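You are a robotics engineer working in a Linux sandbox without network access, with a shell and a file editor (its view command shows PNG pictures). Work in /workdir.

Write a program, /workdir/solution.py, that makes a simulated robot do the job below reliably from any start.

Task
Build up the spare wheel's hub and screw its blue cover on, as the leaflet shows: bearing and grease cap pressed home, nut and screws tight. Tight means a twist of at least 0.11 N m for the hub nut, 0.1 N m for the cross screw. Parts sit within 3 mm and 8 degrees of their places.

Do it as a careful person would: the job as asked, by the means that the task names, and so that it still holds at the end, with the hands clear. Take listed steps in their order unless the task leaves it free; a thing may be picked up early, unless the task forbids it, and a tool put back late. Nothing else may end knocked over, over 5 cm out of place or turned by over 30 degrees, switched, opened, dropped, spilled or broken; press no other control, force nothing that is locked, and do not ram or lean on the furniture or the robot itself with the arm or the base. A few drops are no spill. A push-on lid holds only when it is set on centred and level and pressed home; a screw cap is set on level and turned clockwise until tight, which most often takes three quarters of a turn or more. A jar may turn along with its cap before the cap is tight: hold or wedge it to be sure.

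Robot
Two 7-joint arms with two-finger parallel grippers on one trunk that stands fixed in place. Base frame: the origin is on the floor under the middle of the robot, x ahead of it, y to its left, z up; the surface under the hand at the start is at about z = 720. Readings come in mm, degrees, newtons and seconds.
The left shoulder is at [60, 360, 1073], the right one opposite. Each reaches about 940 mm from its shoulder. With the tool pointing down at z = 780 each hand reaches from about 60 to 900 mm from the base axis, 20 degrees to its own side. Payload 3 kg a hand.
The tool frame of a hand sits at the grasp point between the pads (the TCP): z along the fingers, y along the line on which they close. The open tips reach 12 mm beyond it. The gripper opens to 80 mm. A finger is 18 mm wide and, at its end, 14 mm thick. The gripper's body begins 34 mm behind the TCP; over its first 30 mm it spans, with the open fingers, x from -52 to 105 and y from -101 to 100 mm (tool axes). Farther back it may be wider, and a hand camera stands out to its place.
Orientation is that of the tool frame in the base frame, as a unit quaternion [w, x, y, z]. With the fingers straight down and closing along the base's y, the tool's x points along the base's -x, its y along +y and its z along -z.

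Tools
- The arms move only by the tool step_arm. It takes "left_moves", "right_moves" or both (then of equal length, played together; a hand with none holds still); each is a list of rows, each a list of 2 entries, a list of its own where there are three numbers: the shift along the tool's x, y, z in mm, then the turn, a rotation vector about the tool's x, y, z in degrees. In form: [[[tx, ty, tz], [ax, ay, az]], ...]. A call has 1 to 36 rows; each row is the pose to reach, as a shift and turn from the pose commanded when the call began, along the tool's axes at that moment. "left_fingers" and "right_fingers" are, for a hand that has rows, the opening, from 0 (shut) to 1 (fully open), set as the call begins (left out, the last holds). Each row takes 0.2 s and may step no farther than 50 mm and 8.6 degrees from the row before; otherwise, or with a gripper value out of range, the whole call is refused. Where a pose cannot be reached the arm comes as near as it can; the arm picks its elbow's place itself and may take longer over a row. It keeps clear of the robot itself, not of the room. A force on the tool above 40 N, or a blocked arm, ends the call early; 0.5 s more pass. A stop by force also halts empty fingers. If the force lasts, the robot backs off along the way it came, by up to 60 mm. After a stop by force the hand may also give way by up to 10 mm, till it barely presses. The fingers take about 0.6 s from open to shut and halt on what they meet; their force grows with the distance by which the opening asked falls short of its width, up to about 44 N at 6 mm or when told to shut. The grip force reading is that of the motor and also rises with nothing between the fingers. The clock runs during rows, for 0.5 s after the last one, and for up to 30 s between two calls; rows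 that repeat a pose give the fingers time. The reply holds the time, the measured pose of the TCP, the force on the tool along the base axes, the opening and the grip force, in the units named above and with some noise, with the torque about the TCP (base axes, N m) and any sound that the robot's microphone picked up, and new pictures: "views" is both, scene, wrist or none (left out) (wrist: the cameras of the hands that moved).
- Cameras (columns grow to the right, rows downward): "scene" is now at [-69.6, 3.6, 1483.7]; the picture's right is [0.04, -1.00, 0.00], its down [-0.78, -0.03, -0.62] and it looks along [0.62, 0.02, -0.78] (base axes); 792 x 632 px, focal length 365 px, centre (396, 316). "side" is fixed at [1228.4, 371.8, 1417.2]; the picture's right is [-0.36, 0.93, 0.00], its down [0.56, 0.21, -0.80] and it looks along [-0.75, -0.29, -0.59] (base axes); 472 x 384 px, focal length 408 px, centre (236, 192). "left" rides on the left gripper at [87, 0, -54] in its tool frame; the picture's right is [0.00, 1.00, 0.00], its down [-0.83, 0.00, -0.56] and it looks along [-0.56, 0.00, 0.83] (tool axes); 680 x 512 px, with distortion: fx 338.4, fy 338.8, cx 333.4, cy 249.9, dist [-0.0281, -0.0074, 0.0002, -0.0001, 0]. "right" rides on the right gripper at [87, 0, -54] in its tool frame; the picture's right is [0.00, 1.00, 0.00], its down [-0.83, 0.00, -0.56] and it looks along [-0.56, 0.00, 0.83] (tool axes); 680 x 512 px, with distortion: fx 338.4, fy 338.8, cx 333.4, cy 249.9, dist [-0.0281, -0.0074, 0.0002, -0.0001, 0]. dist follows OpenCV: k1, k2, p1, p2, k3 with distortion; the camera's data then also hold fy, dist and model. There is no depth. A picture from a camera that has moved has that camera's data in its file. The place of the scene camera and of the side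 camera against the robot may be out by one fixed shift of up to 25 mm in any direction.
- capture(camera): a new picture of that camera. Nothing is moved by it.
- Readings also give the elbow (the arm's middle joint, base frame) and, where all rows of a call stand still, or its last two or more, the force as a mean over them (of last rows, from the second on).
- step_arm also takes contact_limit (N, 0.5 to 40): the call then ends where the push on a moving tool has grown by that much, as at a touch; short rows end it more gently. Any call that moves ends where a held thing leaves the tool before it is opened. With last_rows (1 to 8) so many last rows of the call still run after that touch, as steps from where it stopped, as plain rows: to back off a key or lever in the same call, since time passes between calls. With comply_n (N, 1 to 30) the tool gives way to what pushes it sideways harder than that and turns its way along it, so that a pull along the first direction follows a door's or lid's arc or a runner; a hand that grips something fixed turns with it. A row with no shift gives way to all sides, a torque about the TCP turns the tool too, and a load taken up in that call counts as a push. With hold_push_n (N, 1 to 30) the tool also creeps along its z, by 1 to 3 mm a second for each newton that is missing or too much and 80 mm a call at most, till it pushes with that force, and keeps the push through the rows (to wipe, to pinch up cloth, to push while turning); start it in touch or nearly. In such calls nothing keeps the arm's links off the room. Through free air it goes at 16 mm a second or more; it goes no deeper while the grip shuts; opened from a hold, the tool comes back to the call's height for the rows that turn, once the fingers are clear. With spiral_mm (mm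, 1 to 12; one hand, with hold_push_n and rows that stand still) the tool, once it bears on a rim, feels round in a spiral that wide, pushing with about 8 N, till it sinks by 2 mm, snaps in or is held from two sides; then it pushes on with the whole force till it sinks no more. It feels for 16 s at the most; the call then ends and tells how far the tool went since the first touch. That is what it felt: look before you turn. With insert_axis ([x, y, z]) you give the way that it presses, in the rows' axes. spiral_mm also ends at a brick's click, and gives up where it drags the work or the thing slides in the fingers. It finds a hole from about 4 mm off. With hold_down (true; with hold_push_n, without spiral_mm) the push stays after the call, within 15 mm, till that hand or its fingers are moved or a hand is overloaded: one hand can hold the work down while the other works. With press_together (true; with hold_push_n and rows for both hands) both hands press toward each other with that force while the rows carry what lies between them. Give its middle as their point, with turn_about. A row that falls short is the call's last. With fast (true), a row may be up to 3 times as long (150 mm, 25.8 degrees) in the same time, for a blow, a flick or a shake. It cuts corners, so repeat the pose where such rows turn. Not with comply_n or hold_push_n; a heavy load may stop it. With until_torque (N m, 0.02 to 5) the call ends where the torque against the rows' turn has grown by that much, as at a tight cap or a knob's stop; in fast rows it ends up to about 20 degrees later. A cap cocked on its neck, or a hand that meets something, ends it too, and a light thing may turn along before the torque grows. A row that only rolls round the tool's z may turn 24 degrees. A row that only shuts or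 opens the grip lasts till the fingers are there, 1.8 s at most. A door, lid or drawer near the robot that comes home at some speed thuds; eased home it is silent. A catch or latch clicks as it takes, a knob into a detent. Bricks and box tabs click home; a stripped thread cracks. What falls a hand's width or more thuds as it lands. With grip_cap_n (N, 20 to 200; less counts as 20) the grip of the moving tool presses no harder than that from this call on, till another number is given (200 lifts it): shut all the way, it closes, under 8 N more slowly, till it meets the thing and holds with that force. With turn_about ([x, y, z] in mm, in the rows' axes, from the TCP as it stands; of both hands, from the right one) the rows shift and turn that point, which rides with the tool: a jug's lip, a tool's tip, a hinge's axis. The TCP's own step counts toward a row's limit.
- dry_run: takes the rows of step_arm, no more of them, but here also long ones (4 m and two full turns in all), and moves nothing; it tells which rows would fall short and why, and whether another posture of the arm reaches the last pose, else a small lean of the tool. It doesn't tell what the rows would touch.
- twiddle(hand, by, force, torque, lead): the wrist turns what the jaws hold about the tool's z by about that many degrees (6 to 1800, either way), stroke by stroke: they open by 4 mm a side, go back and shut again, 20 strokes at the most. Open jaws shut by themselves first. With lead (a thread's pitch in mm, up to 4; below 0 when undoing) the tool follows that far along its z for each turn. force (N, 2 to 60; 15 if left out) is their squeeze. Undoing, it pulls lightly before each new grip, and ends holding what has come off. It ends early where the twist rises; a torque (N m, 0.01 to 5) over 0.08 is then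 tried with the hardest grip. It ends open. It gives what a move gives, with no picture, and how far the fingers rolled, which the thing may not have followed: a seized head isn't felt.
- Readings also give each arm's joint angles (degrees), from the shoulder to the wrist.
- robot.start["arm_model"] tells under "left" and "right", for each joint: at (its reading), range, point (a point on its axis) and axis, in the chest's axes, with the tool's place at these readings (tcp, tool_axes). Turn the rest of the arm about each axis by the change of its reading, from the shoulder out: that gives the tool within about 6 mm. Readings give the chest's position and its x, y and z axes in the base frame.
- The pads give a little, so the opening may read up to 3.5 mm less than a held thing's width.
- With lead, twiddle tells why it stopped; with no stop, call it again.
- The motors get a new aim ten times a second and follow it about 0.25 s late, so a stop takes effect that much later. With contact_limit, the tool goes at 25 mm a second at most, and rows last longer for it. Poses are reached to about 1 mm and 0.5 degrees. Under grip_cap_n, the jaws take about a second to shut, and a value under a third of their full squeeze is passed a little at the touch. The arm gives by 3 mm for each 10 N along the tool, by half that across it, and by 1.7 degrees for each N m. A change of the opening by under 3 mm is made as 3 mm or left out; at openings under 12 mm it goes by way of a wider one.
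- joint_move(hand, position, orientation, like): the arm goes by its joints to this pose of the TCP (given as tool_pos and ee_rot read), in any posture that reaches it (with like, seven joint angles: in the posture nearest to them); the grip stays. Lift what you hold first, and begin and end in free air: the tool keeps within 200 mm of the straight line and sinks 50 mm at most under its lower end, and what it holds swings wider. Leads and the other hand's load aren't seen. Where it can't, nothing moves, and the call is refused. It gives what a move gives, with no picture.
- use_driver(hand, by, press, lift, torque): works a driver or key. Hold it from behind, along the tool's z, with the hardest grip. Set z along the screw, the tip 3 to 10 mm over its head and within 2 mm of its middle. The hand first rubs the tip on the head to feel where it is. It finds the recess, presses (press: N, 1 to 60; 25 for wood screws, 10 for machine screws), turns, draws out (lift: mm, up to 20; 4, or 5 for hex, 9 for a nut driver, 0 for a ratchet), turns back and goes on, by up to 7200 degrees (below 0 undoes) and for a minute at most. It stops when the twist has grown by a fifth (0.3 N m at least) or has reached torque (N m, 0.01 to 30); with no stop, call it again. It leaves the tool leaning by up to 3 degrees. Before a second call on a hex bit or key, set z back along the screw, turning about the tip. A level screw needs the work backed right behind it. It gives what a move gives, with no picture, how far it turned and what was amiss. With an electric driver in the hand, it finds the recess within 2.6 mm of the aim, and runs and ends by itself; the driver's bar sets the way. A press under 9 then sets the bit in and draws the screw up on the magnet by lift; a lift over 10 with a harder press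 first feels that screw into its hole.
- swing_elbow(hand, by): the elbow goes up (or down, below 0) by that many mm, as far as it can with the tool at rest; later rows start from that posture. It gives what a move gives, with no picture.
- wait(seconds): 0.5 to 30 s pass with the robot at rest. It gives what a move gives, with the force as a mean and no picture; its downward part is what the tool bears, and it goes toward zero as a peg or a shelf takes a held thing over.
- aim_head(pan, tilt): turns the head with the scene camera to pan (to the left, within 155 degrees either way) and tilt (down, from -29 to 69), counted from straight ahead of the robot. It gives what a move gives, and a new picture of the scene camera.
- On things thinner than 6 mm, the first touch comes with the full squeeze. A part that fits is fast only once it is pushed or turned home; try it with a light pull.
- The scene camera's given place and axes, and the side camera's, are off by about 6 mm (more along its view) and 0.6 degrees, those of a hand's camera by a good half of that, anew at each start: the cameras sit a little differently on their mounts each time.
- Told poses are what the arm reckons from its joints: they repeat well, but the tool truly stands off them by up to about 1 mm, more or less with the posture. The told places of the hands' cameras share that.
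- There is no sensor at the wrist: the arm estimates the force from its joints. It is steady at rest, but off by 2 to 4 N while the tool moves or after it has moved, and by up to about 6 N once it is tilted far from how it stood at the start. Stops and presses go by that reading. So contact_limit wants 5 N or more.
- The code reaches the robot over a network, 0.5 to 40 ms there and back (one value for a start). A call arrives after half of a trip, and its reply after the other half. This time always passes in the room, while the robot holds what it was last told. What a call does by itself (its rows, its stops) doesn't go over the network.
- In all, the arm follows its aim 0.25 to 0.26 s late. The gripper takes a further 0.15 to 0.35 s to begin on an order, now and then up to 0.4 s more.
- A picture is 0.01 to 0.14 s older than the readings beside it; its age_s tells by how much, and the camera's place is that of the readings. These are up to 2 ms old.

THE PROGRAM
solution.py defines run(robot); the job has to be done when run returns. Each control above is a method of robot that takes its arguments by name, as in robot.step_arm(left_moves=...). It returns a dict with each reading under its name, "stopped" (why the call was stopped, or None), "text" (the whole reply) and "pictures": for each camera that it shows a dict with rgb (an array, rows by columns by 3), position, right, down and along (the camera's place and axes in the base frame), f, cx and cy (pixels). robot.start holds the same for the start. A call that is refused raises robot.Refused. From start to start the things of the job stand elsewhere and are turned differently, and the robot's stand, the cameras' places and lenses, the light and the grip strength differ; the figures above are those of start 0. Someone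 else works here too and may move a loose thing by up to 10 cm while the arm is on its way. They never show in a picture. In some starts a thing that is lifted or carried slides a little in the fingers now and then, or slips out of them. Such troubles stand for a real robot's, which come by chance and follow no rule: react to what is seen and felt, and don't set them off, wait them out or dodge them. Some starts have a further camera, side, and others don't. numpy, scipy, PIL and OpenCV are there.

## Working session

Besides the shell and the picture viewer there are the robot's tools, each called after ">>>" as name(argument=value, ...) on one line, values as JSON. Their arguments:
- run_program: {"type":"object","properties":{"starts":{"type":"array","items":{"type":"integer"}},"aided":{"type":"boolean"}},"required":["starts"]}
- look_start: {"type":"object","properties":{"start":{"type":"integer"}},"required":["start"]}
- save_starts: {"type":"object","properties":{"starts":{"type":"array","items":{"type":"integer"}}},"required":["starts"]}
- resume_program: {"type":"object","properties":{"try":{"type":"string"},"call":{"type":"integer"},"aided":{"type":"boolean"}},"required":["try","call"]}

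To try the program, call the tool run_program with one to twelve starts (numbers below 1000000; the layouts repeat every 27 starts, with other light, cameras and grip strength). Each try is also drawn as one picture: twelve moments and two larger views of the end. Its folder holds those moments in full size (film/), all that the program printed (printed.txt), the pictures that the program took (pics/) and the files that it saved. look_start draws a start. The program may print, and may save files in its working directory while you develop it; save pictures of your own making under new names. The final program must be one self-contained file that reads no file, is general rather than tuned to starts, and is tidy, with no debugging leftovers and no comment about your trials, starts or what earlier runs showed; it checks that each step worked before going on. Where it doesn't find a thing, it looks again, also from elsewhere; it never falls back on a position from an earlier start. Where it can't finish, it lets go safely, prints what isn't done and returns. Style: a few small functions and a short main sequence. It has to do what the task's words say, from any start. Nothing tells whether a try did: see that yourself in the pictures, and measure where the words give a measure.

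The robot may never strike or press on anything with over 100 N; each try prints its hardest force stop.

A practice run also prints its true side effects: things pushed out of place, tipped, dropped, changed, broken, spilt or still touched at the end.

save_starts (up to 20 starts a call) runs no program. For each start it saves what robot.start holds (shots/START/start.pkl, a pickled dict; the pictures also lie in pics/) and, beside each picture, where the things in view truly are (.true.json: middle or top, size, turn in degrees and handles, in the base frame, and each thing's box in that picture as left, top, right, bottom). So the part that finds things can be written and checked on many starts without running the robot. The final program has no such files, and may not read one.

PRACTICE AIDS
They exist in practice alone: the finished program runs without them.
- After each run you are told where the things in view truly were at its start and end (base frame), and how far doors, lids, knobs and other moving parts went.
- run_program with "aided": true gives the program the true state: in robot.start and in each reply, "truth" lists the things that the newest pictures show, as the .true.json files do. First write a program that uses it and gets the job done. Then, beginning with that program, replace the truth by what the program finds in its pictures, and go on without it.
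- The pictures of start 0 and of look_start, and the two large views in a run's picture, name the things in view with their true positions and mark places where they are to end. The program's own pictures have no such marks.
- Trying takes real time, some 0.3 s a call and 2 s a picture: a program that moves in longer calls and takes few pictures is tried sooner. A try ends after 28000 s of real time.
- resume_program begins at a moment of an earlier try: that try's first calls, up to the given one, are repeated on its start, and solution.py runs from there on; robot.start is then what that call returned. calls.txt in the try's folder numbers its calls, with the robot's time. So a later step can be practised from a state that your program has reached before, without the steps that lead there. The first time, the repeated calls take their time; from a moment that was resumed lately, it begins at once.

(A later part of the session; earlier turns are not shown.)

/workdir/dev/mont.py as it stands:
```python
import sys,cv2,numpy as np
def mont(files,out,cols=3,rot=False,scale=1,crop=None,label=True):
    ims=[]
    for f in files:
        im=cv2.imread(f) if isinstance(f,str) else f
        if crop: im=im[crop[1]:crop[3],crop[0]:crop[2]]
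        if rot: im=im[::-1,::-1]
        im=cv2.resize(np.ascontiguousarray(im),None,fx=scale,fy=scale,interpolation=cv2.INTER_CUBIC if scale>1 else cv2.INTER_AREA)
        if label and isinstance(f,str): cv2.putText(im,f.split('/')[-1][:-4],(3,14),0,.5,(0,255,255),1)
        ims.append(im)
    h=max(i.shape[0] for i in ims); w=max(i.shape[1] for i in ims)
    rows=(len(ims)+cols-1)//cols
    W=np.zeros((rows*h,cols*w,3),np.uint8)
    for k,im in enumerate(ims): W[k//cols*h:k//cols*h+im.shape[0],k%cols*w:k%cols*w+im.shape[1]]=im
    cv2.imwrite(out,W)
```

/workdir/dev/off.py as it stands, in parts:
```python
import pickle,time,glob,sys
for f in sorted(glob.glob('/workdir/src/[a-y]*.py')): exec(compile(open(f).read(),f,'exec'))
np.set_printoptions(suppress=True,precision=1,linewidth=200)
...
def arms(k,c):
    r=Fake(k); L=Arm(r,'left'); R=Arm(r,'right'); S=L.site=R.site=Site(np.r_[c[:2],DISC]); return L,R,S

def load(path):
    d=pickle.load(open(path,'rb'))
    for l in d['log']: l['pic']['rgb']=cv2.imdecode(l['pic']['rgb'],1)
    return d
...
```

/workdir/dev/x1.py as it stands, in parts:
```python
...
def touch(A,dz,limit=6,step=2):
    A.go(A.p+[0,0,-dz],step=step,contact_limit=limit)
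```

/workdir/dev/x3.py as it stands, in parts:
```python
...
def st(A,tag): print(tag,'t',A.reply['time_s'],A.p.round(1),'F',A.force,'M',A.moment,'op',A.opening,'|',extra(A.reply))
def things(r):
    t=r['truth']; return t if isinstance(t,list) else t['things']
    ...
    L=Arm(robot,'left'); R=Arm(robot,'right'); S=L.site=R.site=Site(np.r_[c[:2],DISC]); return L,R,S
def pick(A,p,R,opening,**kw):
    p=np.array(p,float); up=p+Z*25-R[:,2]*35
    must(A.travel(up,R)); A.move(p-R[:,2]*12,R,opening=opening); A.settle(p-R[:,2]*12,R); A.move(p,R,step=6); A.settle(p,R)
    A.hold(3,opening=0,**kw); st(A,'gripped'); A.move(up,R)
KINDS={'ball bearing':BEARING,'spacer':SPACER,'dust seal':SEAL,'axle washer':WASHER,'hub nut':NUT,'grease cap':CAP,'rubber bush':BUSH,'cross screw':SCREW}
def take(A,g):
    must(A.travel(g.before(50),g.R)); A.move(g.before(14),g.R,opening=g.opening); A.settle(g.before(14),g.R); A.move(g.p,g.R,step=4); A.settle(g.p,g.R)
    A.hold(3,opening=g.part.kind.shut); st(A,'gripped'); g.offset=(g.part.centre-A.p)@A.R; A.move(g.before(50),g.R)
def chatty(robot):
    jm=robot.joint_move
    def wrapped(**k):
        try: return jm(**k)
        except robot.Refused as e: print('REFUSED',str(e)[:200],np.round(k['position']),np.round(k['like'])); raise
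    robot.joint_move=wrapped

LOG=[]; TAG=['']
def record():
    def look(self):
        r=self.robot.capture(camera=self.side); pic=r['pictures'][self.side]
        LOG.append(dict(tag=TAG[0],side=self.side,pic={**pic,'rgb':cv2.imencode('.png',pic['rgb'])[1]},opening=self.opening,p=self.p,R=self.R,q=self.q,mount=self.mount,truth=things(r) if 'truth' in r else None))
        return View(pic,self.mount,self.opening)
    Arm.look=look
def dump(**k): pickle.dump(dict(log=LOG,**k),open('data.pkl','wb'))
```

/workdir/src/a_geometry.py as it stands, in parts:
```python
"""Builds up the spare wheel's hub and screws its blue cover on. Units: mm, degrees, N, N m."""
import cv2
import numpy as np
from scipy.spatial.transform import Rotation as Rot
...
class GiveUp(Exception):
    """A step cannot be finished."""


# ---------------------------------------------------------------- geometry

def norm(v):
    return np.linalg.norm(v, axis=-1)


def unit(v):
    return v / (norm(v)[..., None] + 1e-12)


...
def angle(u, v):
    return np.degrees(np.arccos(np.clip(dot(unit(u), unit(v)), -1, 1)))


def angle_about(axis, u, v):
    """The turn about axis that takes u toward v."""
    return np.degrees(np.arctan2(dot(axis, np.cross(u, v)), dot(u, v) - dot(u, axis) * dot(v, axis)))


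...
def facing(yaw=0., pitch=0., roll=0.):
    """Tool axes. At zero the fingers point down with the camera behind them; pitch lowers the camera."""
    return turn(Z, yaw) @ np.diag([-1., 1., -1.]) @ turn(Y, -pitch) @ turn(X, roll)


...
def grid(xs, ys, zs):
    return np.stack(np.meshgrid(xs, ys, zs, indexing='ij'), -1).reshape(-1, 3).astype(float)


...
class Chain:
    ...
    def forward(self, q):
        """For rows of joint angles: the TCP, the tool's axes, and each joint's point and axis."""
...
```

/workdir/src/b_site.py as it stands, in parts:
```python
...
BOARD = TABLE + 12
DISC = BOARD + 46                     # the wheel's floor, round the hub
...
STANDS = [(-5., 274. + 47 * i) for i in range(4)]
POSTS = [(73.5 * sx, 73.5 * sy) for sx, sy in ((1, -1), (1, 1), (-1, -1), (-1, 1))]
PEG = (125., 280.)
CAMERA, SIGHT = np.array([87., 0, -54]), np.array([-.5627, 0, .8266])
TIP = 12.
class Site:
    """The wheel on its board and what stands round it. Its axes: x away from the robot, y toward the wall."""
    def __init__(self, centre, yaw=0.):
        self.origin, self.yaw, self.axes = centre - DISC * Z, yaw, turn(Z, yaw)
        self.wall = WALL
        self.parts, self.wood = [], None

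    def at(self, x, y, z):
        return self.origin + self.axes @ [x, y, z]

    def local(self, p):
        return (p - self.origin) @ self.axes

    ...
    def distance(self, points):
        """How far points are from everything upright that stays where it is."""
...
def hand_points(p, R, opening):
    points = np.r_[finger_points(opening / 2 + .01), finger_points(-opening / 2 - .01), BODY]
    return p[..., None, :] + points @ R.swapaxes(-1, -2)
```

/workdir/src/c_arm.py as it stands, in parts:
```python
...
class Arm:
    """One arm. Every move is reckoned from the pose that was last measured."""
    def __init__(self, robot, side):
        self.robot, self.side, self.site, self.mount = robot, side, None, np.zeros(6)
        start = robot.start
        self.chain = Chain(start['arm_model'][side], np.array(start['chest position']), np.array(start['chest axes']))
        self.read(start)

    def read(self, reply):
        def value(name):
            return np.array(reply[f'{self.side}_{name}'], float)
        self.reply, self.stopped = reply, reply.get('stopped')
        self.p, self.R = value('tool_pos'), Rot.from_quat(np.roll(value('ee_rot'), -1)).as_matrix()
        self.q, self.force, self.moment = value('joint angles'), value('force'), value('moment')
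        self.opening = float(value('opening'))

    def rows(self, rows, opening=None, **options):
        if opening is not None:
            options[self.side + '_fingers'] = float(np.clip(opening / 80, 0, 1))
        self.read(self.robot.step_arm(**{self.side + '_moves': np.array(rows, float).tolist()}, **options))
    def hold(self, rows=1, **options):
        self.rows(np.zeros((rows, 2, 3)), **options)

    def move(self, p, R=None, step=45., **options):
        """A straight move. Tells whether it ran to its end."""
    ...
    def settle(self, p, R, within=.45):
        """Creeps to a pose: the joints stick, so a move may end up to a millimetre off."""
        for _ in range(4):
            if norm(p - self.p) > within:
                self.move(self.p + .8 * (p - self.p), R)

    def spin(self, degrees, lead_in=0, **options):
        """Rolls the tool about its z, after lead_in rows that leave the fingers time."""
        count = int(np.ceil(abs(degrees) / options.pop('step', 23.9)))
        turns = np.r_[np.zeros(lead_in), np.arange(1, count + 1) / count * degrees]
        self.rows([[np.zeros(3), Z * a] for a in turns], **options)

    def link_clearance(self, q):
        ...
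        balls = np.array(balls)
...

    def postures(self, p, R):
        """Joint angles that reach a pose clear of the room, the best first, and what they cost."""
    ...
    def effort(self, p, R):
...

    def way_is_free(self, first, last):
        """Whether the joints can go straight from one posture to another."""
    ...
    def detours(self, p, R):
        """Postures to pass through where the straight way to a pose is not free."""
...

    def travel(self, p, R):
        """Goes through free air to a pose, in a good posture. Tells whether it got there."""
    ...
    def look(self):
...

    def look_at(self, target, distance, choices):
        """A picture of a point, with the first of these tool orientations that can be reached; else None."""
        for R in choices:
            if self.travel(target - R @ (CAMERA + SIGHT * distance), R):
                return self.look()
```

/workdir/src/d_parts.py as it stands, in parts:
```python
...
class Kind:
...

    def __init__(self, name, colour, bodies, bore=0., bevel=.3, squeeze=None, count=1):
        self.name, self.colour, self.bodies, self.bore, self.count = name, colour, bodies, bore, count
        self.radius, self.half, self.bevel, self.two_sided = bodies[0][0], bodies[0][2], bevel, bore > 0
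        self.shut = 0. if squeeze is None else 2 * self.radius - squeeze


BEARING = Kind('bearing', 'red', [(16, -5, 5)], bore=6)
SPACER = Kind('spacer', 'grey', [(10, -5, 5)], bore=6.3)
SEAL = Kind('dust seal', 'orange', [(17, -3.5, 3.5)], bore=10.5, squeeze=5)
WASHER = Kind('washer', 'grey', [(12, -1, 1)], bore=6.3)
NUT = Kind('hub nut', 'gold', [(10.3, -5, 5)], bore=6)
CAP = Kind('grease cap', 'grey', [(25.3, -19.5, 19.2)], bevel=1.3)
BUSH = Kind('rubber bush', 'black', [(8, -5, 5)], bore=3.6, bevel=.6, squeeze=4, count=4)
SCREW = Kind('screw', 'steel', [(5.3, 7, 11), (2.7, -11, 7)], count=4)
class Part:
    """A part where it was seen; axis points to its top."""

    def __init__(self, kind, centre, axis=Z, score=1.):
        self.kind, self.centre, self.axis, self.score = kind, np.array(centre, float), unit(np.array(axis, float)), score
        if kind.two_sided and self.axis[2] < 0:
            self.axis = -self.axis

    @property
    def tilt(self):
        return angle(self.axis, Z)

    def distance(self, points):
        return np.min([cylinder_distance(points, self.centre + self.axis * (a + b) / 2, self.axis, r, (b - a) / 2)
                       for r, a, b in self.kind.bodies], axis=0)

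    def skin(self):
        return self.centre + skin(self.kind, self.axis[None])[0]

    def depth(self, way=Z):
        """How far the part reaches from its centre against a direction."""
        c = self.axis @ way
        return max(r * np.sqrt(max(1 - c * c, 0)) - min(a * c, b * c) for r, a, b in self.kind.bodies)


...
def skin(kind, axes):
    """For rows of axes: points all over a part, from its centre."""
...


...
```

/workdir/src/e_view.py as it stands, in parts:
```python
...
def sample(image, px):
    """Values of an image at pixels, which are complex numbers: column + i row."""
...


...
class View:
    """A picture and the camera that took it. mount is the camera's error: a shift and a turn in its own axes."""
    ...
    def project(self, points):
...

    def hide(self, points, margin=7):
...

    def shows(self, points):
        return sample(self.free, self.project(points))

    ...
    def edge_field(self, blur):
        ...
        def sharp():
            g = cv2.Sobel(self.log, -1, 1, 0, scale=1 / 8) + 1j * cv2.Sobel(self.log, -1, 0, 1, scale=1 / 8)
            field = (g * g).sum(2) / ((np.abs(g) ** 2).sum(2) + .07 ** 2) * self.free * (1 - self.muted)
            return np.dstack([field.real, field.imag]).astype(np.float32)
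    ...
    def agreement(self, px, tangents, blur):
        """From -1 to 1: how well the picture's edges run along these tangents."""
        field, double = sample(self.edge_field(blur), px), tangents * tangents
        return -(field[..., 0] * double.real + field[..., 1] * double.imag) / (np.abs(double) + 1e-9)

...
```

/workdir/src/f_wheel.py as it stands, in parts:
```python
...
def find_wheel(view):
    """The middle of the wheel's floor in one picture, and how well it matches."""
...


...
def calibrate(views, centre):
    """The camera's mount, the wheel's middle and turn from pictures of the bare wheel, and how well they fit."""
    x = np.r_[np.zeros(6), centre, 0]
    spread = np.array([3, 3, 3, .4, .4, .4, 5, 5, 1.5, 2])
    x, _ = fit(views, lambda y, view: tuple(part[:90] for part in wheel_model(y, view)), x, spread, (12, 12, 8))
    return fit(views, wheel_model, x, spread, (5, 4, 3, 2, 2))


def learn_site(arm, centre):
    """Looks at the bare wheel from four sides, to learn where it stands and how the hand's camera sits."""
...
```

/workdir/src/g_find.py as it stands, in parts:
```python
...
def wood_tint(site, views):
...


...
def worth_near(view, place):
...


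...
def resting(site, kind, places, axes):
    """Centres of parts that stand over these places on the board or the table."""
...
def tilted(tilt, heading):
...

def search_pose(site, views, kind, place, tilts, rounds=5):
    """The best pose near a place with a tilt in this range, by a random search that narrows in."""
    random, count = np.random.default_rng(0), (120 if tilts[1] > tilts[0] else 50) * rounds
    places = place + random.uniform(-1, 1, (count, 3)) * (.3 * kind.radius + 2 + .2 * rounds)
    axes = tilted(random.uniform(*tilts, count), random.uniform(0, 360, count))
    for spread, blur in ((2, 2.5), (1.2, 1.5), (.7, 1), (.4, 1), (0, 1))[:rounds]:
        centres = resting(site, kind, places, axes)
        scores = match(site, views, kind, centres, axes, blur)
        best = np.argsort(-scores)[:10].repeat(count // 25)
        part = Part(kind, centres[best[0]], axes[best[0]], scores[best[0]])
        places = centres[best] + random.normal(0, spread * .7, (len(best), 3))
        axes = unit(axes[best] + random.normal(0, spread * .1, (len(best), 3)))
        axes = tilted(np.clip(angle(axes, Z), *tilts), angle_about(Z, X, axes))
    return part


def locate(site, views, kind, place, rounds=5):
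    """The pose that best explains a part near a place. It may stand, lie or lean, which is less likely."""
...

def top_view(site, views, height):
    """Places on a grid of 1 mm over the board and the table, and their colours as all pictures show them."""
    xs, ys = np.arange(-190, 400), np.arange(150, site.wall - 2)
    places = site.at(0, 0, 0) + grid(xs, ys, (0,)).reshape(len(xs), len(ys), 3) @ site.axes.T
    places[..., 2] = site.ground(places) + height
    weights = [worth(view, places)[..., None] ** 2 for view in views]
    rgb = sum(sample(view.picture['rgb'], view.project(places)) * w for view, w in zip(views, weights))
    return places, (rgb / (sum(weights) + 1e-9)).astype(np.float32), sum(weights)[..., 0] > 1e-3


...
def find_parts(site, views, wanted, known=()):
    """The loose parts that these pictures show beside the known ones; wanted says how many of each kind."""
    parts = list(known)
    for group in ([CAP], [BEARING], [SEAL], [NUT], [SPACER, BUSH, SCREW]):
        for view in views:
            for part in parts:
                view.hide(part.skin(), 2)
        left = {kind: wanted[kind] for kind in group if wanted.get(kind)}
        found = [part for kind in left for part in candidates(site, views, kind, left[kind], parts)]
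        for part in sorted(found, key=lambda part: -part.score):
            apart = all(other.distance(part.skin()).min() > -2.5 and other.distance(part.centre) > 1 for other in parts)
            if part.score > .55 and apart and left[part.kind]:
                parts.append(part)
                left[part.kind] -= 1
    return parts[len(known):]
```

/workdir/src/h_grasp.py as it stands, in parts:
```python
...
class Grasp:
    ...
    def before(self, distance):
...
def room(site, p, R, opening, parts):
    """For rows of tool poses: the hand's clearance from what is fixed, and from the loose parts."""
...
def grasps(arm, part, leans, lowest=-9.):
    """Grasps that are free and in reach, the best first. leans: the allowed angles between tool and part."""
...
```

```bash
cd /workdir; python - <<'E'
def sub(f,*pairs):
    s=open('/workdir/src/'+f).read()
    for a,b in zip(pairs[::2],pairs[1::2]):
        assert a in s,(f,a)
        s=s.replace(a,b)
    open('/workdir/src/'+f,'w').write(s)
sub('a_geometry.py','import cv2\n','import copy\n\nimport cv2\n','''    """A step cannot be finished."""
''','''    """A step cannot be finished."""


class Retry(Exception):
    """A step went wrong in a way that a fresh look and another go may mend."""
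''')
sub('e_view.py',"* self.free * (1 - self.muted)","* (1 - self.muted)",
"        return -(field[..., 0] * double.real + field[..., 1] * double.imag) / (np.abs(double) + 1e-9)",
"        return -(field[..., 0] * double.real + field[..., 1] * double.imag) / (np.abs(double) + 1e-9) * sample(self.free, px)",
"    def shows(self",'''    def without(self, parts):
        view = copy.copy(self)
        view.free = self.free.copy()
        for part in parts:
            view.hide(part.skin(), 2)
        return view

    def shows(self''')
sub('g_find.py','''        for view in views:
            for part in parts:
                view.hide(part.skin(), 2)
''','''        views = [view.without(parts) for view in views]
''',"[NUT], [SPACER","[NUT], [WASHER], [SPACER",
"def search_pose(site, views, kind, place, tilts, rounds=5):","def search_pose(site, views, kind, place, tilts, rounds=5, level=None):",
"        centres = resting(site, kind, places, axes)\n","        centres = resting(site, kind, places, axes) if level is None else places * [1, 1, 0] + level * Z\n",
"scores[best[0]])","scores[best[0]], level)",
"def top_view(",'''def seated(site, views, kind, place):
    """The best match for a part that stands upright on a seat near this place."""
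    views = sorted(views, key=lambda view: -worth_near(view, place))[:3]
    return search_pose(site, views, kind, place, (0, 0), level=place[2])


def top_view(''')
sub('d_parts.py','''    """A part where it was seen; axis points to its top."""

    def __init__(self, kind, centre, axis=Z, score=1.):
        self.kind, self.centre, self.axis, self.score = kind, np.array(centre, float), unit(np.array(axis, float)), score
''','''    """A part where it was seen. axis points to its top; level is its height if it sits on a peg, stand or seat."""

    def __init__(self, kind, centre, axis=Z, score=1., level=None):
        self.kind, self.centre, self.axis, self.score, self.level = kind, centre, axis, score, level
''',"squeeze=None, count=1):","soft=False, count=1):","        self.shut = 0. if squeeze is None else 2 * self.radius - squeeze\n","        self.soft = soft\n","squeeze=5","soft=True","squeeze=4","soft=True")
sub('f_wheel.py',"[3, 3, 3, .4, .4, .4, 5, 5, 1.5, 2]","[3, 3, 4, .4, .4, .4, 5, 5, .1, .05]")
sub('b_site.py',"self.parts, self.wood = [], None","self.parts, self.views, self.wood = [], [], None")
sub('c_arm.py',"        self.read(start)\n","        self.held = None\n        self.read(start)\n",
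"        self.opening = float(value('opening'))\n","""        self.opening = float(value('opening'))
        if self.held and self.opening < self.held.least:
            self.held = None
            raise Retry('a part slipped out')
""",
"""            if self.travel(target - R @ (CAMERA + SIGHT * distance), R):
                return self.look()
""","""            p = target - R @ (CAMERA + SIGHT * distance)
            if min(room(self.site, p, R, self.opening, self.site.parts)) > 12 and self.travel(p, R):
                return self.look()

    def go(self, p, R):
        if not self.travel(p, R):
            raise Retry(f'the {self.side} arm found no way')

    def feel(self, p, step=2., force=6.):
        \"\"\"A slow move that ends at a touch. Tells whether there was one.\"\"\"
        return not self.move(p, step=step, contact_limit=force)

    def grip(self, force=200):
        self.hold(3, opening=0, grip_cap_n=force)

    def release(self, opening):
        self.held = None
        self.hold(3, opening=opening)
""")
E
cat > src/i_stock.py <<'E'


# ---------------------------------------------------------------- keeping track of the parts

STATIONS = ((-50, 310, 0), (70, 310, 0), (170, 290, -60), (275, 285, -150), (270, 415, -110), (160, 425, -90),
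            (50, 425, -90), (-60, 425, -70))          # where to look on the board, and the hand's yaw for it


def survey(arm, attempt=0):
    """Looks over the board and the table beside it and lists the parts that are still to be fitted."""
    site, views = arm.site, []
    arm.release(80)
    stations = sorted(STATIONS[::step] for step in (1, -1))
    for x, y, yaw in min(stations, key=lambda way: norm(site.local(arm.p)[:2] - way[0][:2])):
        target = site.at(x + (0, 35, -35)[attempt % 3], y, BOARD)
        yaws = yaw + (0, -35, 35)[attempt % 3] + np.array([0, -25, 25, -50, 50])
        view = arm.look_at(target, 175 + 40 * (attempt // 3), [facing(a, b) for b in (-28, -15, 0) for a in yaws])
        views += [view] if view else []
    site.views, site.wood = views, wood_tint(site, views)
    seats = [(SCREW, site.at(x, y, BOARD + 11)) for x, y in STANDS] + [(WASHER, site.at(*PEG, BOARD + 11))]
    parts = [seated(site, views, kind, place) for kind, place in seats if site.unfitted[kind]]
    parts = [part for part in parts if part.score > .75]
    wanted = {kind: max(count - sum(part.kind is kind for part in parts), 0) for kind, count in site.unfitted.items()}
    site.parts = parts + find_parts(site, views, wanted, parts)


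def next_part(arm, kind):
    """The part of this kind that is easiest to take."""
    site = arm.site
    for attempt in range(7):
        parts = [part for part in site.parts if part.kind is kind]
        if parts:
            return min(parts, key=lambda part: part.tilt / 50 - min(part.score, 1) - min(site.distance(part.centre), 40) / 40)
        if attempt < 6:
            survey(arm, site.surveys % 6)
            site.surveys += 1
    raise GiveUp(f'no {kind.name} was found')


def look_again(arm, part):
    """Checks a part from where the hand is. Returns it as it lies now, or None if it is no longer there."""
    site = arm.site
    site.parts.remove(part)
    view = arm.look().without(site.parts)
    if part.level is None:
        found = locate(site, [view], part.kind, part.centre)
    else:
        found = seated(site, [view], part.kind, part.centre)
    if found.score < .6 * min(part.score, 1.2):
        found = next(iter(find_parts(site, [view], {part.kind: 1}, site.parts)), None)
    site.parts += [found] if found else []
    return found
E
cat > src/j_fetch.py <<'E'


# ---------------------------------------------------------------- picking parts up

def take(arm, grasp):
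    """Picks a part up, after a last look at it."""
    planned, kind = grasp.part, grasp.part.kind
    arm.go(grasp.before(50), grasp.R)
    part = look_again(arm, planned)
    if not part or norm(part.centre - planned.centre) > 3.5 or angle(part.axis, planned.axis) > 15:
        raise Retry(f'the {kind.name} lies elsewhere')
    grasp = Grasp(part, grasp.p + (part.centre - planned.centre) * [1, 1, 0], grasp.R, grasp.opening)
    near = grasp.before(min(kind.half + 9, 25))
    arm.move(near, grasp.R, opening=grasp.opening)
    arm.settle(near, grasp.R)
    arm.site.parts.remove(part)
    if arm.feel(grasp.p, step=4, force=8) and norm(arm.p - grasp.p) > 2:
        raise Retry(f'a finger met something beside the {kind.name}')
    arm.settle(grasp.p, grasp.R)
    arm.grip(20 if kind.soft else 200)
    if not (.3 if kind.soft else .7) * 2 * kind.radius < arm.opening < 2 * kind.radius + 2:
        raise Retry(f'the fingers missed the {kind.name}')
    grasp.offset, grasp.least = (part.centre - arm.p) @ arm.R * [1, 0, 1], .3 * arm.opening
    arm.held = grasp
    arm.move(grasp.before(45), grasp.R, step=15)


def holds(arm, centre, tilt=0., rise=30., yaws=np.arange(-180, 180, 15)):
    """Tool poses that bring the held part to a place with its axis at this tilt, the best first."""
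    site, grasp = arm.site, arm.held
    lean = angle_about(Y, -Z, grasp.axis)
    R = np.array([facing(yaw, np.sign(lean) * (abs(lean) - tilt)) for yaw in yaws])
    p = centre - R @ grasp.offset
    fixed, loose = np.min([room(site, p + up * Z, R, grasp.opening, site.parts) for up in (0, rise)], axis=0)
    free = np.flatnonzero((fixed > 2.4) & (loose > 3))
    costs = [arm.effort(p[i], R[i]) + arm.effort(p[i] + rise * Z, R[i]) + (angle(R[i, :, 0], arm.R[:, 0]) / 90) ** 2
             + (max(10 - fixed[i], 0) / 5) ** 2 for i in free]
    return [(p[i], R[i]) for cost, i in sorted(zip(costs, free)) if np.isfinite(cost)]


def lower(arm, pose, rise, slack, step=2.):
    """Lowers the held part till it bears, feeling round for the opening if it lands more than slack too high."""
    p, R = pose
    arm.go(p + (rise + 20) * Z, R)
    arm.move(p + rise * Z, R)
    arm.settle(p + rise * Z, R, .3)
    for _ in range(2):
        arm.feel(arm.p * [1, 1, 0] + (p[2] - 3) * Z, step)
        if arm.p[2] < p[2] + slack:
            return
        arm.hold(3, hold_push_n=6, spiral_mm=4, insert_axis=(-Z @ arm.R).tolist())
    if arm.p[2] > p[2] + slack:
        raise Retry(f'the {arm.held.part.kind.name} did not go in')


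def let_go(arm, rise=40.):
    arm.release(arm.held.opening)
    arm.move(arm.p + rise * Z, step=15)


def free_places(site):
    """Places on the board with room all round, the roomiest first."""
    places = site.at(0, 0, 0) + grid(np.arange(30, 200, 10), np.arange(270, 380, 10), (BOARD + 5,)) @ site.axes.T
    near = np.min([site.distance(places)] + [part.distance(places) for part in site.parts], axis=0)
    return places[np.argsort(-np.minimum(near, 55) + .05 * norm(places - site.at(90, 330, BOARD)))[:12:3]]


def set_down(arm):
    """Puts the held part on the board, as upright as the hand can turn it; a screw goes into a stand."""
    site, kind = arm.site, arm.held.part.kind
    stands = [site.at(x, y, BOARD + 11) for x, y in STANDS] if kind is SCREW else []
    for place in stands:
        for pose in holds(arm, place)[:1] if all(part.distance(place) > 12 for part in site.parts) else ():
            lower(arm, pose, 12, 4, step=1)
            let_go(arm)
            site.parts.append(Part(kind, place, level=place[2]))
            return
    for tilt in range(80 if kind is SCREW else 0, 130, 10):
        for place in free_places(site):
            centre = np.r_[place[:2], BOARD + Part(kind, place, tilted(tilt, 0)).depth() + 1.5]
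            for pose in holds(arm, centre, tilt)[:1]:
                lower(arm, pose, 8, 20)
                let_go(arm)
                view = arm.look_at(centre, 150, [facing(yaw, -25) for yaw in (0, -45, -90)])
                site.parts += find_parts(site, [view], {kind: 1}, site.parts) if view else []
                return
    raise GiveUp(f'there is no room to put the {kind.name} down')


def fetch(arm, kind):
    """Gets a part into the hand with its axis along the tool, in several goes if it lies badly."""
    for _ in range(6):
        part = next_part(arm, kind)
        grasp = next(grasps(arm, part, (0,)), None) if part.tilt < 5 else None
        if grasp:
            return take(arm, grasp)
        grasp = next((g for most in (20, 50, 70, 150) for g in grasps(arm, part, np.arange(-most, most + 1, 10))), None)
        if grasp:
            take(arm, grasp)
            set_down(arm)
        else:
            push_clear(arm, part)
    raise Retry(f'the {kind.name} could not be brought upright')


def push_clear(arm, part):
    raise GiveUp(f'the {part.kind.name} is out of reach')
E
cat > src/k_hub.py <<'E'


# ---------------------------------------------------------------- building up the hub

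AXLE_TOP = DISC + 41
SEATS = {BEARING: DISC + 13, SPACER: DISC + 20, SEAL: DISC + 19, WASHER: DISC + 26.5, NUT: DISC + 42, CAP: DISC + 26}


def onto_axle(arm, kind, yaws=np.arange(-180, 180, 15)):
    fetch(arm, kind)
    poses = holds(arm, arm.site.at(0, 0, SEATS[kind]), yaws=yaws)
    if not poses:
        raise GiveUp('the axle is out of reach')
    lower(arm, poses[0], AXLE_TOP + kind.half + 3 - SEATS[kind], 6)


def slide_on(arm, kind):
    onto_axle(arm, kind)
    let_go(arm)


def press_on(arm, kind, opening):
    """Puts a part on the axle and presses it home with both fingertips."""
    slide_on(arm, kind)
    top = arm.site.at(0, 0, SEATS[kind] + kind.half + TIP)
    arm.move(top + 6 * Z, opening=opening)
    arm.feel(top - 6 * Z, step=1)
    st(arm, 'touch')
    for force in (10, 20, 30):
        arm.hold(10, hold_push_n=force)
        st(arm, 'press %d' % force)
    arm.move(top + 4 * Z)
    arm.feel(top - 6 * Z, step=1)
    st(arm, 'touch')
    arm.move(top + 40 * Z)


def wound_back(arm, p):
    """Hand yaws at a place that leave the wrist room for a long clockwise stroke."""
    yaws = np.arange(-180, 180, 15)
    wrists = [arm.postures(p, facing(yaw))[0][:1, 6] for yaw in yaws]
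    return [yaw for yaw, wrist in zip(yaws, wrists) if len(wrist) and 50 < wrist[0] < 85]


def screw_nut(arm):
    onto_axle(arm, NUT, wound_back(arm, arm.site.at(0, 0, AXLE_TOP + 10)))
    st(arm, 'nut touch')
    start, turned = arm.p.copy(), 0
    while turned < 2900:
        wrist = arm.q[6]
        arm.spin(240, step=24 if turned < 1800 else 12, hold_push_n=3, until_torque=.4)
        stroke = wrist - arm.q[6]
        turned += stroke
        st(arm, 'stroke %d' % turned)
        tight = arm.stopped and abs(arm.moment[2]) > .3
        arm.release(32)
        arm.spin(-stroke)
        if tight:
            break
        arm.move(start - min(turned, 2160) / 360 * 1.5 * Z)
        arm.grip()
    arm.move(start + 40 * Z)


def seat_bush(arm, post):
    fetch(arm, BUSH)
    poses = holds(arm, arm.site.at(*post, DISC + 38))
    lower(arm, poses[0], 8, 6, step=1)
    st(arm, 'bush')
    let_go(arm)
E
python - <<'E'
s=open('/workdir/src/b_site.py').read()
s=s.replace("self.parts, self.views, self.wood = [], [], None","self.parts, self.views, self.wood, self.surveys = [], [], None, 0\n        self.unfitted = {kind: kind.count for kind in (BEARING, SPACER, SEAL, WASHER, NUT, CAP, BUSH, SCREW)}")
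open('/workdir/src/b_site.py','w').write(s)
s=open('/workdir/dev/x3.py').read()
i=s.index('def pick('); j=s.index('KINDS=')
s=s[:i]+s[j:]
i=s.index('def take('); j=s.index('def chatty')
s=s[:i]+s[j:]
s=s.replace("truth=things(r) if 'truth' in r else None))","truth=things(r) if 'truth' in r else None,n=len(LOG)))")
s+='''
def nearest_truth(part,T):
    T=[t for t in T if KINDS.get(t['name']) is part.kind]
    return min(T,key=lambda t:norm(part.centre-t['centre'])) if T else None
def trace():
    global look_again,survey
    la,sv=look_again,survey
    def look_again(arm,part):
        TAG[0]='again'; f=la(arm,part); T=LOG[-1]['truth']; t=T and nearest_truth(part,T)
        print('  again',part.kind.name,'t',arm.reply['time_s'],'%.2f->%.2f'%(part.score,f.score if f else 0),'tilt %d->%d'%(part.tilt,f.tilt if f else -1),*(['err',part.centre-t['centre'],f and f.centre-t['centre'],t['tilt']] if t else [])); TAG[0]='other'; return f
    def survey(arm,attempt=0):
        TAG[0]='parts'; sv(arm,attempt); TAG[0]='other'; print('  survey',len(arm.site.views),'t',arm.reply['time_s'],' '.join('%s(%d,%d|%d|%.2f)'%(p.kind.name.split()[-1],*arm.site.local(p.centre)[:2],p.tilt,p.score) for p in arm.site.parts))
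'''
open('/workdir/dev/x3.py','w').write(s)
E
cat > dev/e11.py <<'E'
def attempt(arm, step, *a):
    for k in range(4):
        try: return step(arm,*a)
        except Retry as e:
            st(arm,'RETRY '+str(e))
            if arm.held: arm.move(arm.p+40*Z); set_down(arm)
            else: arm.move(arm.p+40*Z)
    raise GiveUp('x')
def run(robot):
    record(); chatty(robot); trace(); L,R=Arm(robot,'left'),Arm(robot,'right')
    c,s=max((find_wheel(View(robot.start['pictures'][n])) for n in ('scene','left','right')),key=lambda f:f[1]); c[2]=DISC
    try:
        R.site=Site(c); R.travel(np.array([420,-360,1080.]),facing())
        TAG[0]='wheel'; learn_site(L,c.copy()); S=L.site; print(S.origin,L.mount)
        for kind,step,a in ((BEARING,press_on,(BEARING,16)),(SPACER,slide_on,(SPACER,)),(SEAL,slide_on,(SEAL,)),(WASHER,slide_on,(WASHER,)),(NUT,screw_nut,()),(CAP,press_on,(CAP,20)),*[(BUSH,seat_bush,(p,)) for p in POSTS]):
            attempt(L,step,*a); S.unfitted[kind]-=1; TAG[0]='placed'; L.look(); T=LOG[-1]['truth']
            print(kind.name,'done t',L.reply['time_s'],T and [(S.local(np.array(t['centre'])).round(1).tolist(),t['tilt']) for t in T if KINDS.get(t['name']) is kind and t['centre'][2]>775])
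    except GiveUp as e: print('GIVEUP',e)
    finally: dump(left=(L.site.origin,L.site.yaw,L.mount))
E
dev/mk.sh dev/x3.py dev/e11.py
```

```text
1175 solution.py
```

>>> run_program(starts=[7], aided=true)

```text
start 7: the program ran to its end; ended at 353 s after 212 calls; force stops 0; side effects: none; picture: runs/037_start7/film.png
truly, at the start (base frame, mm): spacer middle [601.0, 540.0, 737.0], turned -175.0 degrees; dust seal middle [652.0, 560.0, 735.0], turned -30.0 degrees; axle washer middle [562.0, 495.0, 743.0], turned -90.0 degrees; rubber bush middle [491.0, 645.0, 737.0], turned 145.0 degrees; rubber bush middle [460.0, 591.0, 737.0], turned -167.0 degrees; rubber bush middle [487.0, 536.0, 737.0], turned -90.0 degrees; rubber bush middle [605.0, 492.0, 737.0], turned -37.0 degrees; blue cover middle [452.0, -150.0, 772.0], turned -90.0 degrees; ball bearing middle [666.0, 471.0, 737.0], turned 89.0 degrees; hub nut middle [562.0, 555.0, 737.0], turned -90.0 degrees; grease cap middle [589.0, 654.0, 751.0], turned 146.0 degrees; cross screw middle [394.0, 619.0, 736.0], turned 20.0 degrees; cross screw middle [394.0, 589.0, 736.0], turned -82.0 degrees; cross screw middle [432.0, 536.0, 743.0], turned -90.0 degrees; cross screw middle [432.0, 489.0, 743.0], turned -90.0 degrees; spare wheel middle [437.0, 215.0, 779.0], turned -90.0 degrees
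truly, at the end (base frame, mm): spacer middle [437.0, 215.0, 798.0], turned -177.0 degrees; dust seal middle [437.0, 215.0, 797.0], turned -34.0 degrees; axle washer middle [437.0, 215.0, 805.0], turned -95.0 degrees; rubber bush middle [491.0, 645.0, 737.0], turned 145.0 degrees; rubber bush middle [460.0, 591.0, 737.0], turned -166.0 degrees; rubber bush middle [487.0, 536.0, 737.0], turned -90.0 degrees; rubber bush middle [605.0, 492.0, 737.0], turned -37.0 degrees; blue cover middle [452.0, -150.0, 772.0], turned -90.0 degrees; ball bearing middle [437.0, 215.0, 788.0], turned 93.0 degrees; hub nut middle [437.0, 215.0, 811.0], turned 1.0 degrees; grease cap middle [589.0, 654.0, 751.0], turned 146.0 degrees; spare wheel middle [437.0, 215.0, 779.0], turned -90.0 degrees; wheel board middle [432.0, 195.0, 738.0], turned -90.0 degrees; old engine middle [586.0, -606.0, 852.0], turned -90.0 degrees; leaflet middle [809.0, 249.0, 853.0], turned -92.0 degrees; cross screwdriver middle [337.0, 540.0, 747.0], turned 90.0 degrees
ped in row 5 (left hand): the force on the tool changed by as much as was asked; the commanded pose now lies on the row's line, as far along as the tool got
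stroke 228 t 243.8 [437.9 214.3 827.3] F [ 0.3 -0.2 -0.2] M [-0.2   0.09  0.02] op 18.2 | 
stroke 456 t 253.3 [438.  214.1 826.2] F [1.1 1.9 4.3] M [-0.05 -0.1   0.09] op 18.2 | 
stroke 682 t 263.7 [437.6 213.7 825. ] F [1.7 2.9 2.5] M [-0.11 -0.06 -0.02] op 18.2 | 
stroke 906 t 275.1 [437.1 214.7 824.4] F [-2.   4.7  6.6] M [-0.24 -0.08 -0.01] op 18.2 | 
stroke 1117 t 285.0 [437.2 214.7 823.1] F [-2.1  2.5  0.5] M [ 0.   -0.08  0.06] op 18.2 | 
stroke 1304 t 294.9 [437.5 215.9 823.8] F [0.3 8.2 4.5] M [-0.1  -0.11 -0.1 ] op 20.7 | left hand out of reach, approached as far as the arm can: row 10 (row 10: joint 7 at its end (1 is at the shoulder); short by 0.0 mm and 12.0 degrees)
stroke 1477 t 303.9 [437.2 215.  822.1] F [0.4 5.8 3.1] M [ 0.   -0.06 -0.03] op 20.8 | left hand out of reach, approached as far as the arm can: row 8 (row 8: joint 7 at its end (1 is at the shoulder); short by 0.0 mm and 4.0 degrees)
stroke 1640 t 313.3 [437.2 215.6 820.9] F [-0.9  5.8  3.3] M [-0.14  0.08 -0.14] op 20.7 | left hand out of reach, approached as far as the arm can: row 8 (row 8: joint 7 at its end (1 is at the shoulder); short by 0.0 mm and 19.0 degrees)
stroke 1792 t 322.3 [437.1 214.7 820.4] F [-3.1  4.   3.2] M [-0.32 -0.14 -0.01] op 18.2 | left hand out of reach, approached as far as the arm can: row 7 (row 7: joint 7 at its end (1 is at the shoulder); short by 0.0 mm and 5.0 degrees)
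stroke 1941 t 331.7 [437.  214.8 820.2] F [ 0.2 -3.8  2.5] M [-0.03 -0.1   0.13] op 20.8 | left hand out of reach, approached as far as the arm can: row 7 (row 7: joint 7 at its end (1 is at the shoulder); short by 0.0 mm and 15.0 degrees)
stroke 1959 t 339.5 [437.8 214.8 820.4] F [-0.8  1.7  2.3] M [-0.29 -0.11  0.34] op 18.5 | stopped in row 3 (left hand): the torque grew by the amount asked; the commanded pose is now the measured one
hub nut done t 342.5 [([-0.5, 0.5, 811.1], 0)]
RETRY the left arm found no way t 342.5 [436.5 215.2 867.8] F [-1.3  0.3  0. ] M [-0.04 -0.14 -0.01] op 32.4 | 
RETRY the left arm found no way t 345.0 [437.1 214.8 907.6] F [0.2 0.3 0.4] M [-0.21  0.05  0.  ] op 32.4 | 
RETRY the left arm found no way t 347.7 [436.6 215.5 947.9] F [ 0.2  0.7 -0.3] M [-0.13  0.07  0.02] op 32.4 | 
RETRY the left arm found no way t 351.0 [436.1 215.  987.6] F [0.4 0.3 1.4] M [-0.09  0.19 -0.03] op 32.4 | 
GIVEUP x
```

```bash
cd /workdir; head -30 runs/037_start7/printed.txt | cut -c1-250; cat > dev/t4.py <<'E'
exec(open('/workdir/dev/off.py').read())
d=load('runs/037_start7/data.pkl'); L,R,S=arms(7,d['left'][0]); l=d['log'][-1]; L.q,L.p,L.R,L.opening=l['q'],l['p'],l['R'],32
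print(L.q)
cap=Part(CAP,np.array([589,654,751.])); S.parts=[cap]
for most in (0,20,50):
    t=time.time(); g=next(grasps(L,cap,np.arange(-most,most+1,10)),None); print(time.time()-t)
    if g: break
print(g.p,g.R,g.axis); q=L.postures(g.before(50),g.R)[0][0]; print(q,L.way_is_free(L.q,q))
for v in L.detours(g.before(50),g.R): print(v,L.way_is_free(L.q,v),L.way_is_free(v,q))
qq=np.linspace(v,q,24); p,R,_,_=L.chain.forward(qq); h=hand_points(p,R,32); print(S.distance(h).min(1),L.link_clearance(qq),cap.distance(h).min(1))
E
python dev/t4.py
```

```text
[437.48 214.5   -0.12] [-1.24  2.95 -1.41  0.25 -0.3   0.04]
  survey 8 t 48.3 screw(-4,274|0|1.03) screw(-4,320|0|1.00) washer(125,280|0|1.85) cap(152,439|0|0.88) bearing(228,256|0|1.52) seal(214,344|0|1.44) nut(125,339|0|1.41) spacer(163,324|0|1.74) bush(167,277|0|1.63) bush(54,430|0|1.49) bush(50,320|0|1.42
  again bearing t 74.7 1.52->1.46 tilt 0->0 err [0.06 0.12 0.  ] [-1.45 -0.17  0.  ] 0
touch t 104.3 [438.  214.1 806.6] F [-0.2  1.5  1.9] M [-0.01  0.17  0.17] op 16.2 | stopped in row 9 (left hand): the force on the tool changed by as much as was asked; the commanded pose now lies on the row's line, as far along as the tool got
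press 10 t 106.9 [438.3 214.  806.5] F [-2.5  2.4  9.1] M [0.03 0.22 0.17] op 16.2 | 
press 20 t 109.4 [438.3 214.  806.3] F [-6.2  4.2 22.4] M [0.07 0.3  0.18] op 16.2 | 
press 30 t 112.0 [438.  214.1 805.4] F [-8.7  4.9 30.2] M [0.13 0.31 0.18] op 16.2 | heard: snap
touch t 113.9 [437.9 214.2 805.4] F [-1.3  1.6  1.9] M [-0.11  0.02  0.2 ] op 16.2 | stopped in row 3 (left hand): the force on the tool changed by as much as was asked; the commanded pose now lies on the row's line, as far along as the tool got
bearing done t 114.6 [([-0.5, 0.5, 788.1], 0)]
  again spacer t 119.1 1.74->1.49 tilt 0->0 err [ 0.15 -0.76  0.  ] [-0.38  0.11  0.  ] 0
spacer done t 149.3 [([-0.5, 0.5, 798.1], 0)]
  again dust seal t 155.6 1.44->1.51 tilt 0->0 err [-0.27 -0.47  0.5 ] [0.22 1.49 0.5 ] 0
dust seal done t 188.5 [([-0.5, 0.5, 797.1], 0)]
  again washer t 193.2 1.85->1.90 tilt 0->0 err [ 0.46 -0.44 -0.12] [ 0.76  0.14 -0.12] 0
washer done t 213.5 [([-0.5, 0.5, 805.1], 0)]
  again hub nut t 220.1 1.41->1.42 tilt 0->0 err [ 0.55 -0.8   0.  ] [-0.49  0.72  0.  ] 0
nut touch t 239.1 [436.9 214.4 828.1] F [-1.6 -0.1  0.5] M [-0.01  0.05  0.  ] op 18.2 | stopped in row 5 (left hand): the force on the tool changed by as much as was asked; the commanded pose now lies on the row's line, as far along as the tool got
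stroke 228 t 243.8 [437.9 214.3 827.3] F [ 0.3 -0.2 -0.2] M [-0.2   0.09  0.02] op 18.2 | 
stroke 456 t 253.3 [438.  214.1 826.2] F [1.1 1.9 4.3] M [-0.05 -0.1   0.09] op 18.2 | 
stroke 682 t 263.7 [437.6 213.7 825. ] F [1.7 2.9 2.5] M [-0.11 -0.06 -0.02] op 18.2 | 
stroke 906 t 275.1 [437.1 214.7 824.4] F [-2.   4.7  6.6] M [-0.24 -0.08 -0.01] op 18.2 | 
stroke 1117 t 285.0 [437.2 214.7 823.1] F [-2.1  2.5  0.5] M [ 0.   -0.08  0.06] op 18.2 | 
stroke 1304 t 294.9 [437.5 215.9 823.8] F [0.3 8.2 4.5] M [-0.1  -0.11 -0.1 ] op 20.7 | left hand out of reach, approached as far as the arm can: row 10 (row 10: joint 7 at its end (1 is at the shoulder); short by 0.0 mm and 12.0 degrees)
stroke 1477 t 303.9 [437.2 215.  822.1] F [0.4 5.8 3.1] M [ 0.   -0.06 -0.03] op 20.8 | left hand out of reach, approached as far as the arm can: row 8 (row 8: joint 7 at its end (1 is at the shoulder); short by 0.0 mm and 4.0 degrees)
stroke 1640 t 313.3 [437.2 215.6 820.9] F [-0.9  5.8  3.3] M [-0.14  0.08 -0.14] op 20.7 | left hand out of reach, approached as far as the arm can: row 8 (row 8: joint 7 at its end (1 is at the shoulder); short by 0.0 mm and 19.0 degrees)
stroke 1792 t 322.3 [437.1 214.7 820.4] F [-3.1  4.   3.2] M [-0.32 -0.14 -0.01] op 18.2 | left hand out of reach, approached as far as the arm can: row 7 (row 7: joint 7 at its end (1 is at the shoulder); short by 0.0 mm and 5.0 degrees)
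stroke 1941 t 331.7 [437.  214.8 820.2] F [ 0.2 -3.8  2.5] M [-0.03 -0.1   0.13] op 20.8 | left hand out of reach, approached as far as the arm can: row 7 (row 7: joint 7 at its end (1 is at the shoulder); short by 0.0 mm and 15.0 degrees)
stroke 1959 t 339.5 [437.8 214.8 820.4] F [-0.8  1.7  2.3] M [-0.29 -0.11  0.34] op 18.5 | stopped in row 3 (left hand): the torque grew by the amount asked; the commanded pose is now the measured one
hub nut done t 342.5 [([-0.5, 0.5, 811.1], 0)]
RETRY the left arm found no way t 342.5 [436.5 215.2 867.8] F [-1.3  0.3  0. ] M [-0.04 -0.14 -0.01] op 32.4 | 
[-73.2  37.2  85.9 150.7 -59.4  44.6 -72.3]
0.005936384201049805
0.21135449409484863
[589.  653.7 760.1] [[-0.  -1.   0. ]
 [-0.9  0.   0.3]
 [-0.3  0.  -0.9]] [-0.3  0.  -0.9]
[-19.   31.4  -8.3 119.6 -34.8  24.4  95.5] False
[-27.4  -1.8  18.7 144.7   1.   37.1  -9.5] False True
[-24.6  16.9  -1.1 121.1 -30.3  37.   88. ] False False
[  22.7  -10.2   -1.7  154.4   -0.5   36.1 -113. ] False True
[  3.6  -9.6  -1.5 153.9  -0.4  35.7   2.5] False True
[-14.6  -2.6  13.5 145.7   1.   36.9  -2. ] False True
[-18.1  13.7  -1.9 125.3 -30.7  38.   94. ] False True
[  31.9   -6.2   -3.4  149.9   -0.5   36.6 -105.5] False True
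[  7.8  -8.5   2.8 152.7   0.7  35.8  10. ] False True
[ -5.3 -10.6   4.  142.3   1.   48.3  -2. ] False True
[-24.5   7.    5.6 123.2 -27.5  46.5  89.5] False True
[  30.2  -14.5   -1.7  146.3   -0.5   48.5 -105.5] False True
[  8.8 -17.2   1.7 149.1   0.7  48.2  10. ] False True
[  9.9  -9.4   0.1 141.    0.   48.4  10. ] False True
[  4.3   3.8 -14.1 127.  -25.3  48.8  97. ] False True
[ 37.8  -6.2   0.2 137.4   0.1  49.1 -96.5] False True
[ 21.6 -12.8   0.5 144.6   0.1  48.2  22. ] False True
[172.8 166.7 158.3 148.9 139.8 131.3 123.  114.8 107.4  99.7  92.2  87.9  87.9  89.9  85.9  87.4  83.   79.6  80.2  83.3  79.1  59.9  40.2  21.1] [230.6 223.1 214.4 205.3 196.6 188.2 179.8 172.1 164.8 157.1 149.1 141.7 135.6 131.  128.  126.6 126.9 128.9 121.9 103.9  85.9  68.   50.1  31.7] [434.4 419.1 403.8 388.3 372.8 357.2 341.5 325.7 309.9 294.  277.  256.2 235.3 214.1 192.9 171.7 150.5 129.5 108.9  89.1  70.6  53.7  37.3  24.8]
```

```bash
cd /workdir; cat > dev/v9.py <<'E'
exec(open('/workdir/dev/off.py').read())
d=load('runs/036_start6/data.pkl'); V=views(d,'cover','right'); S=Site(d['right'][0]+DISC*Z); c=S.at(15,-365,0)
ims=[]
for v,z in ((V[0],759),(V[1],759)):
    P=c+grid(np.arange(150,-150,-.5),np.arange(150,-150,-.5),(z,)); im=sample(v.picture['rgb'],v.project(P)).reshape(600,600,3)[:,:,::-1]
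    ims.append((np.sqrt(im/255)*255).astype(np.uint8))
ims+=[cv2.imread('runs/016_start7/pics/389_left.png')[:,40:640],cv2.imread('runs/016_start7/pics/371_right.png')[:,40:640]]
mont(ims,'v/cover.png',cols=2)
E
python dev/v9.py
```

```text
(no output)
```

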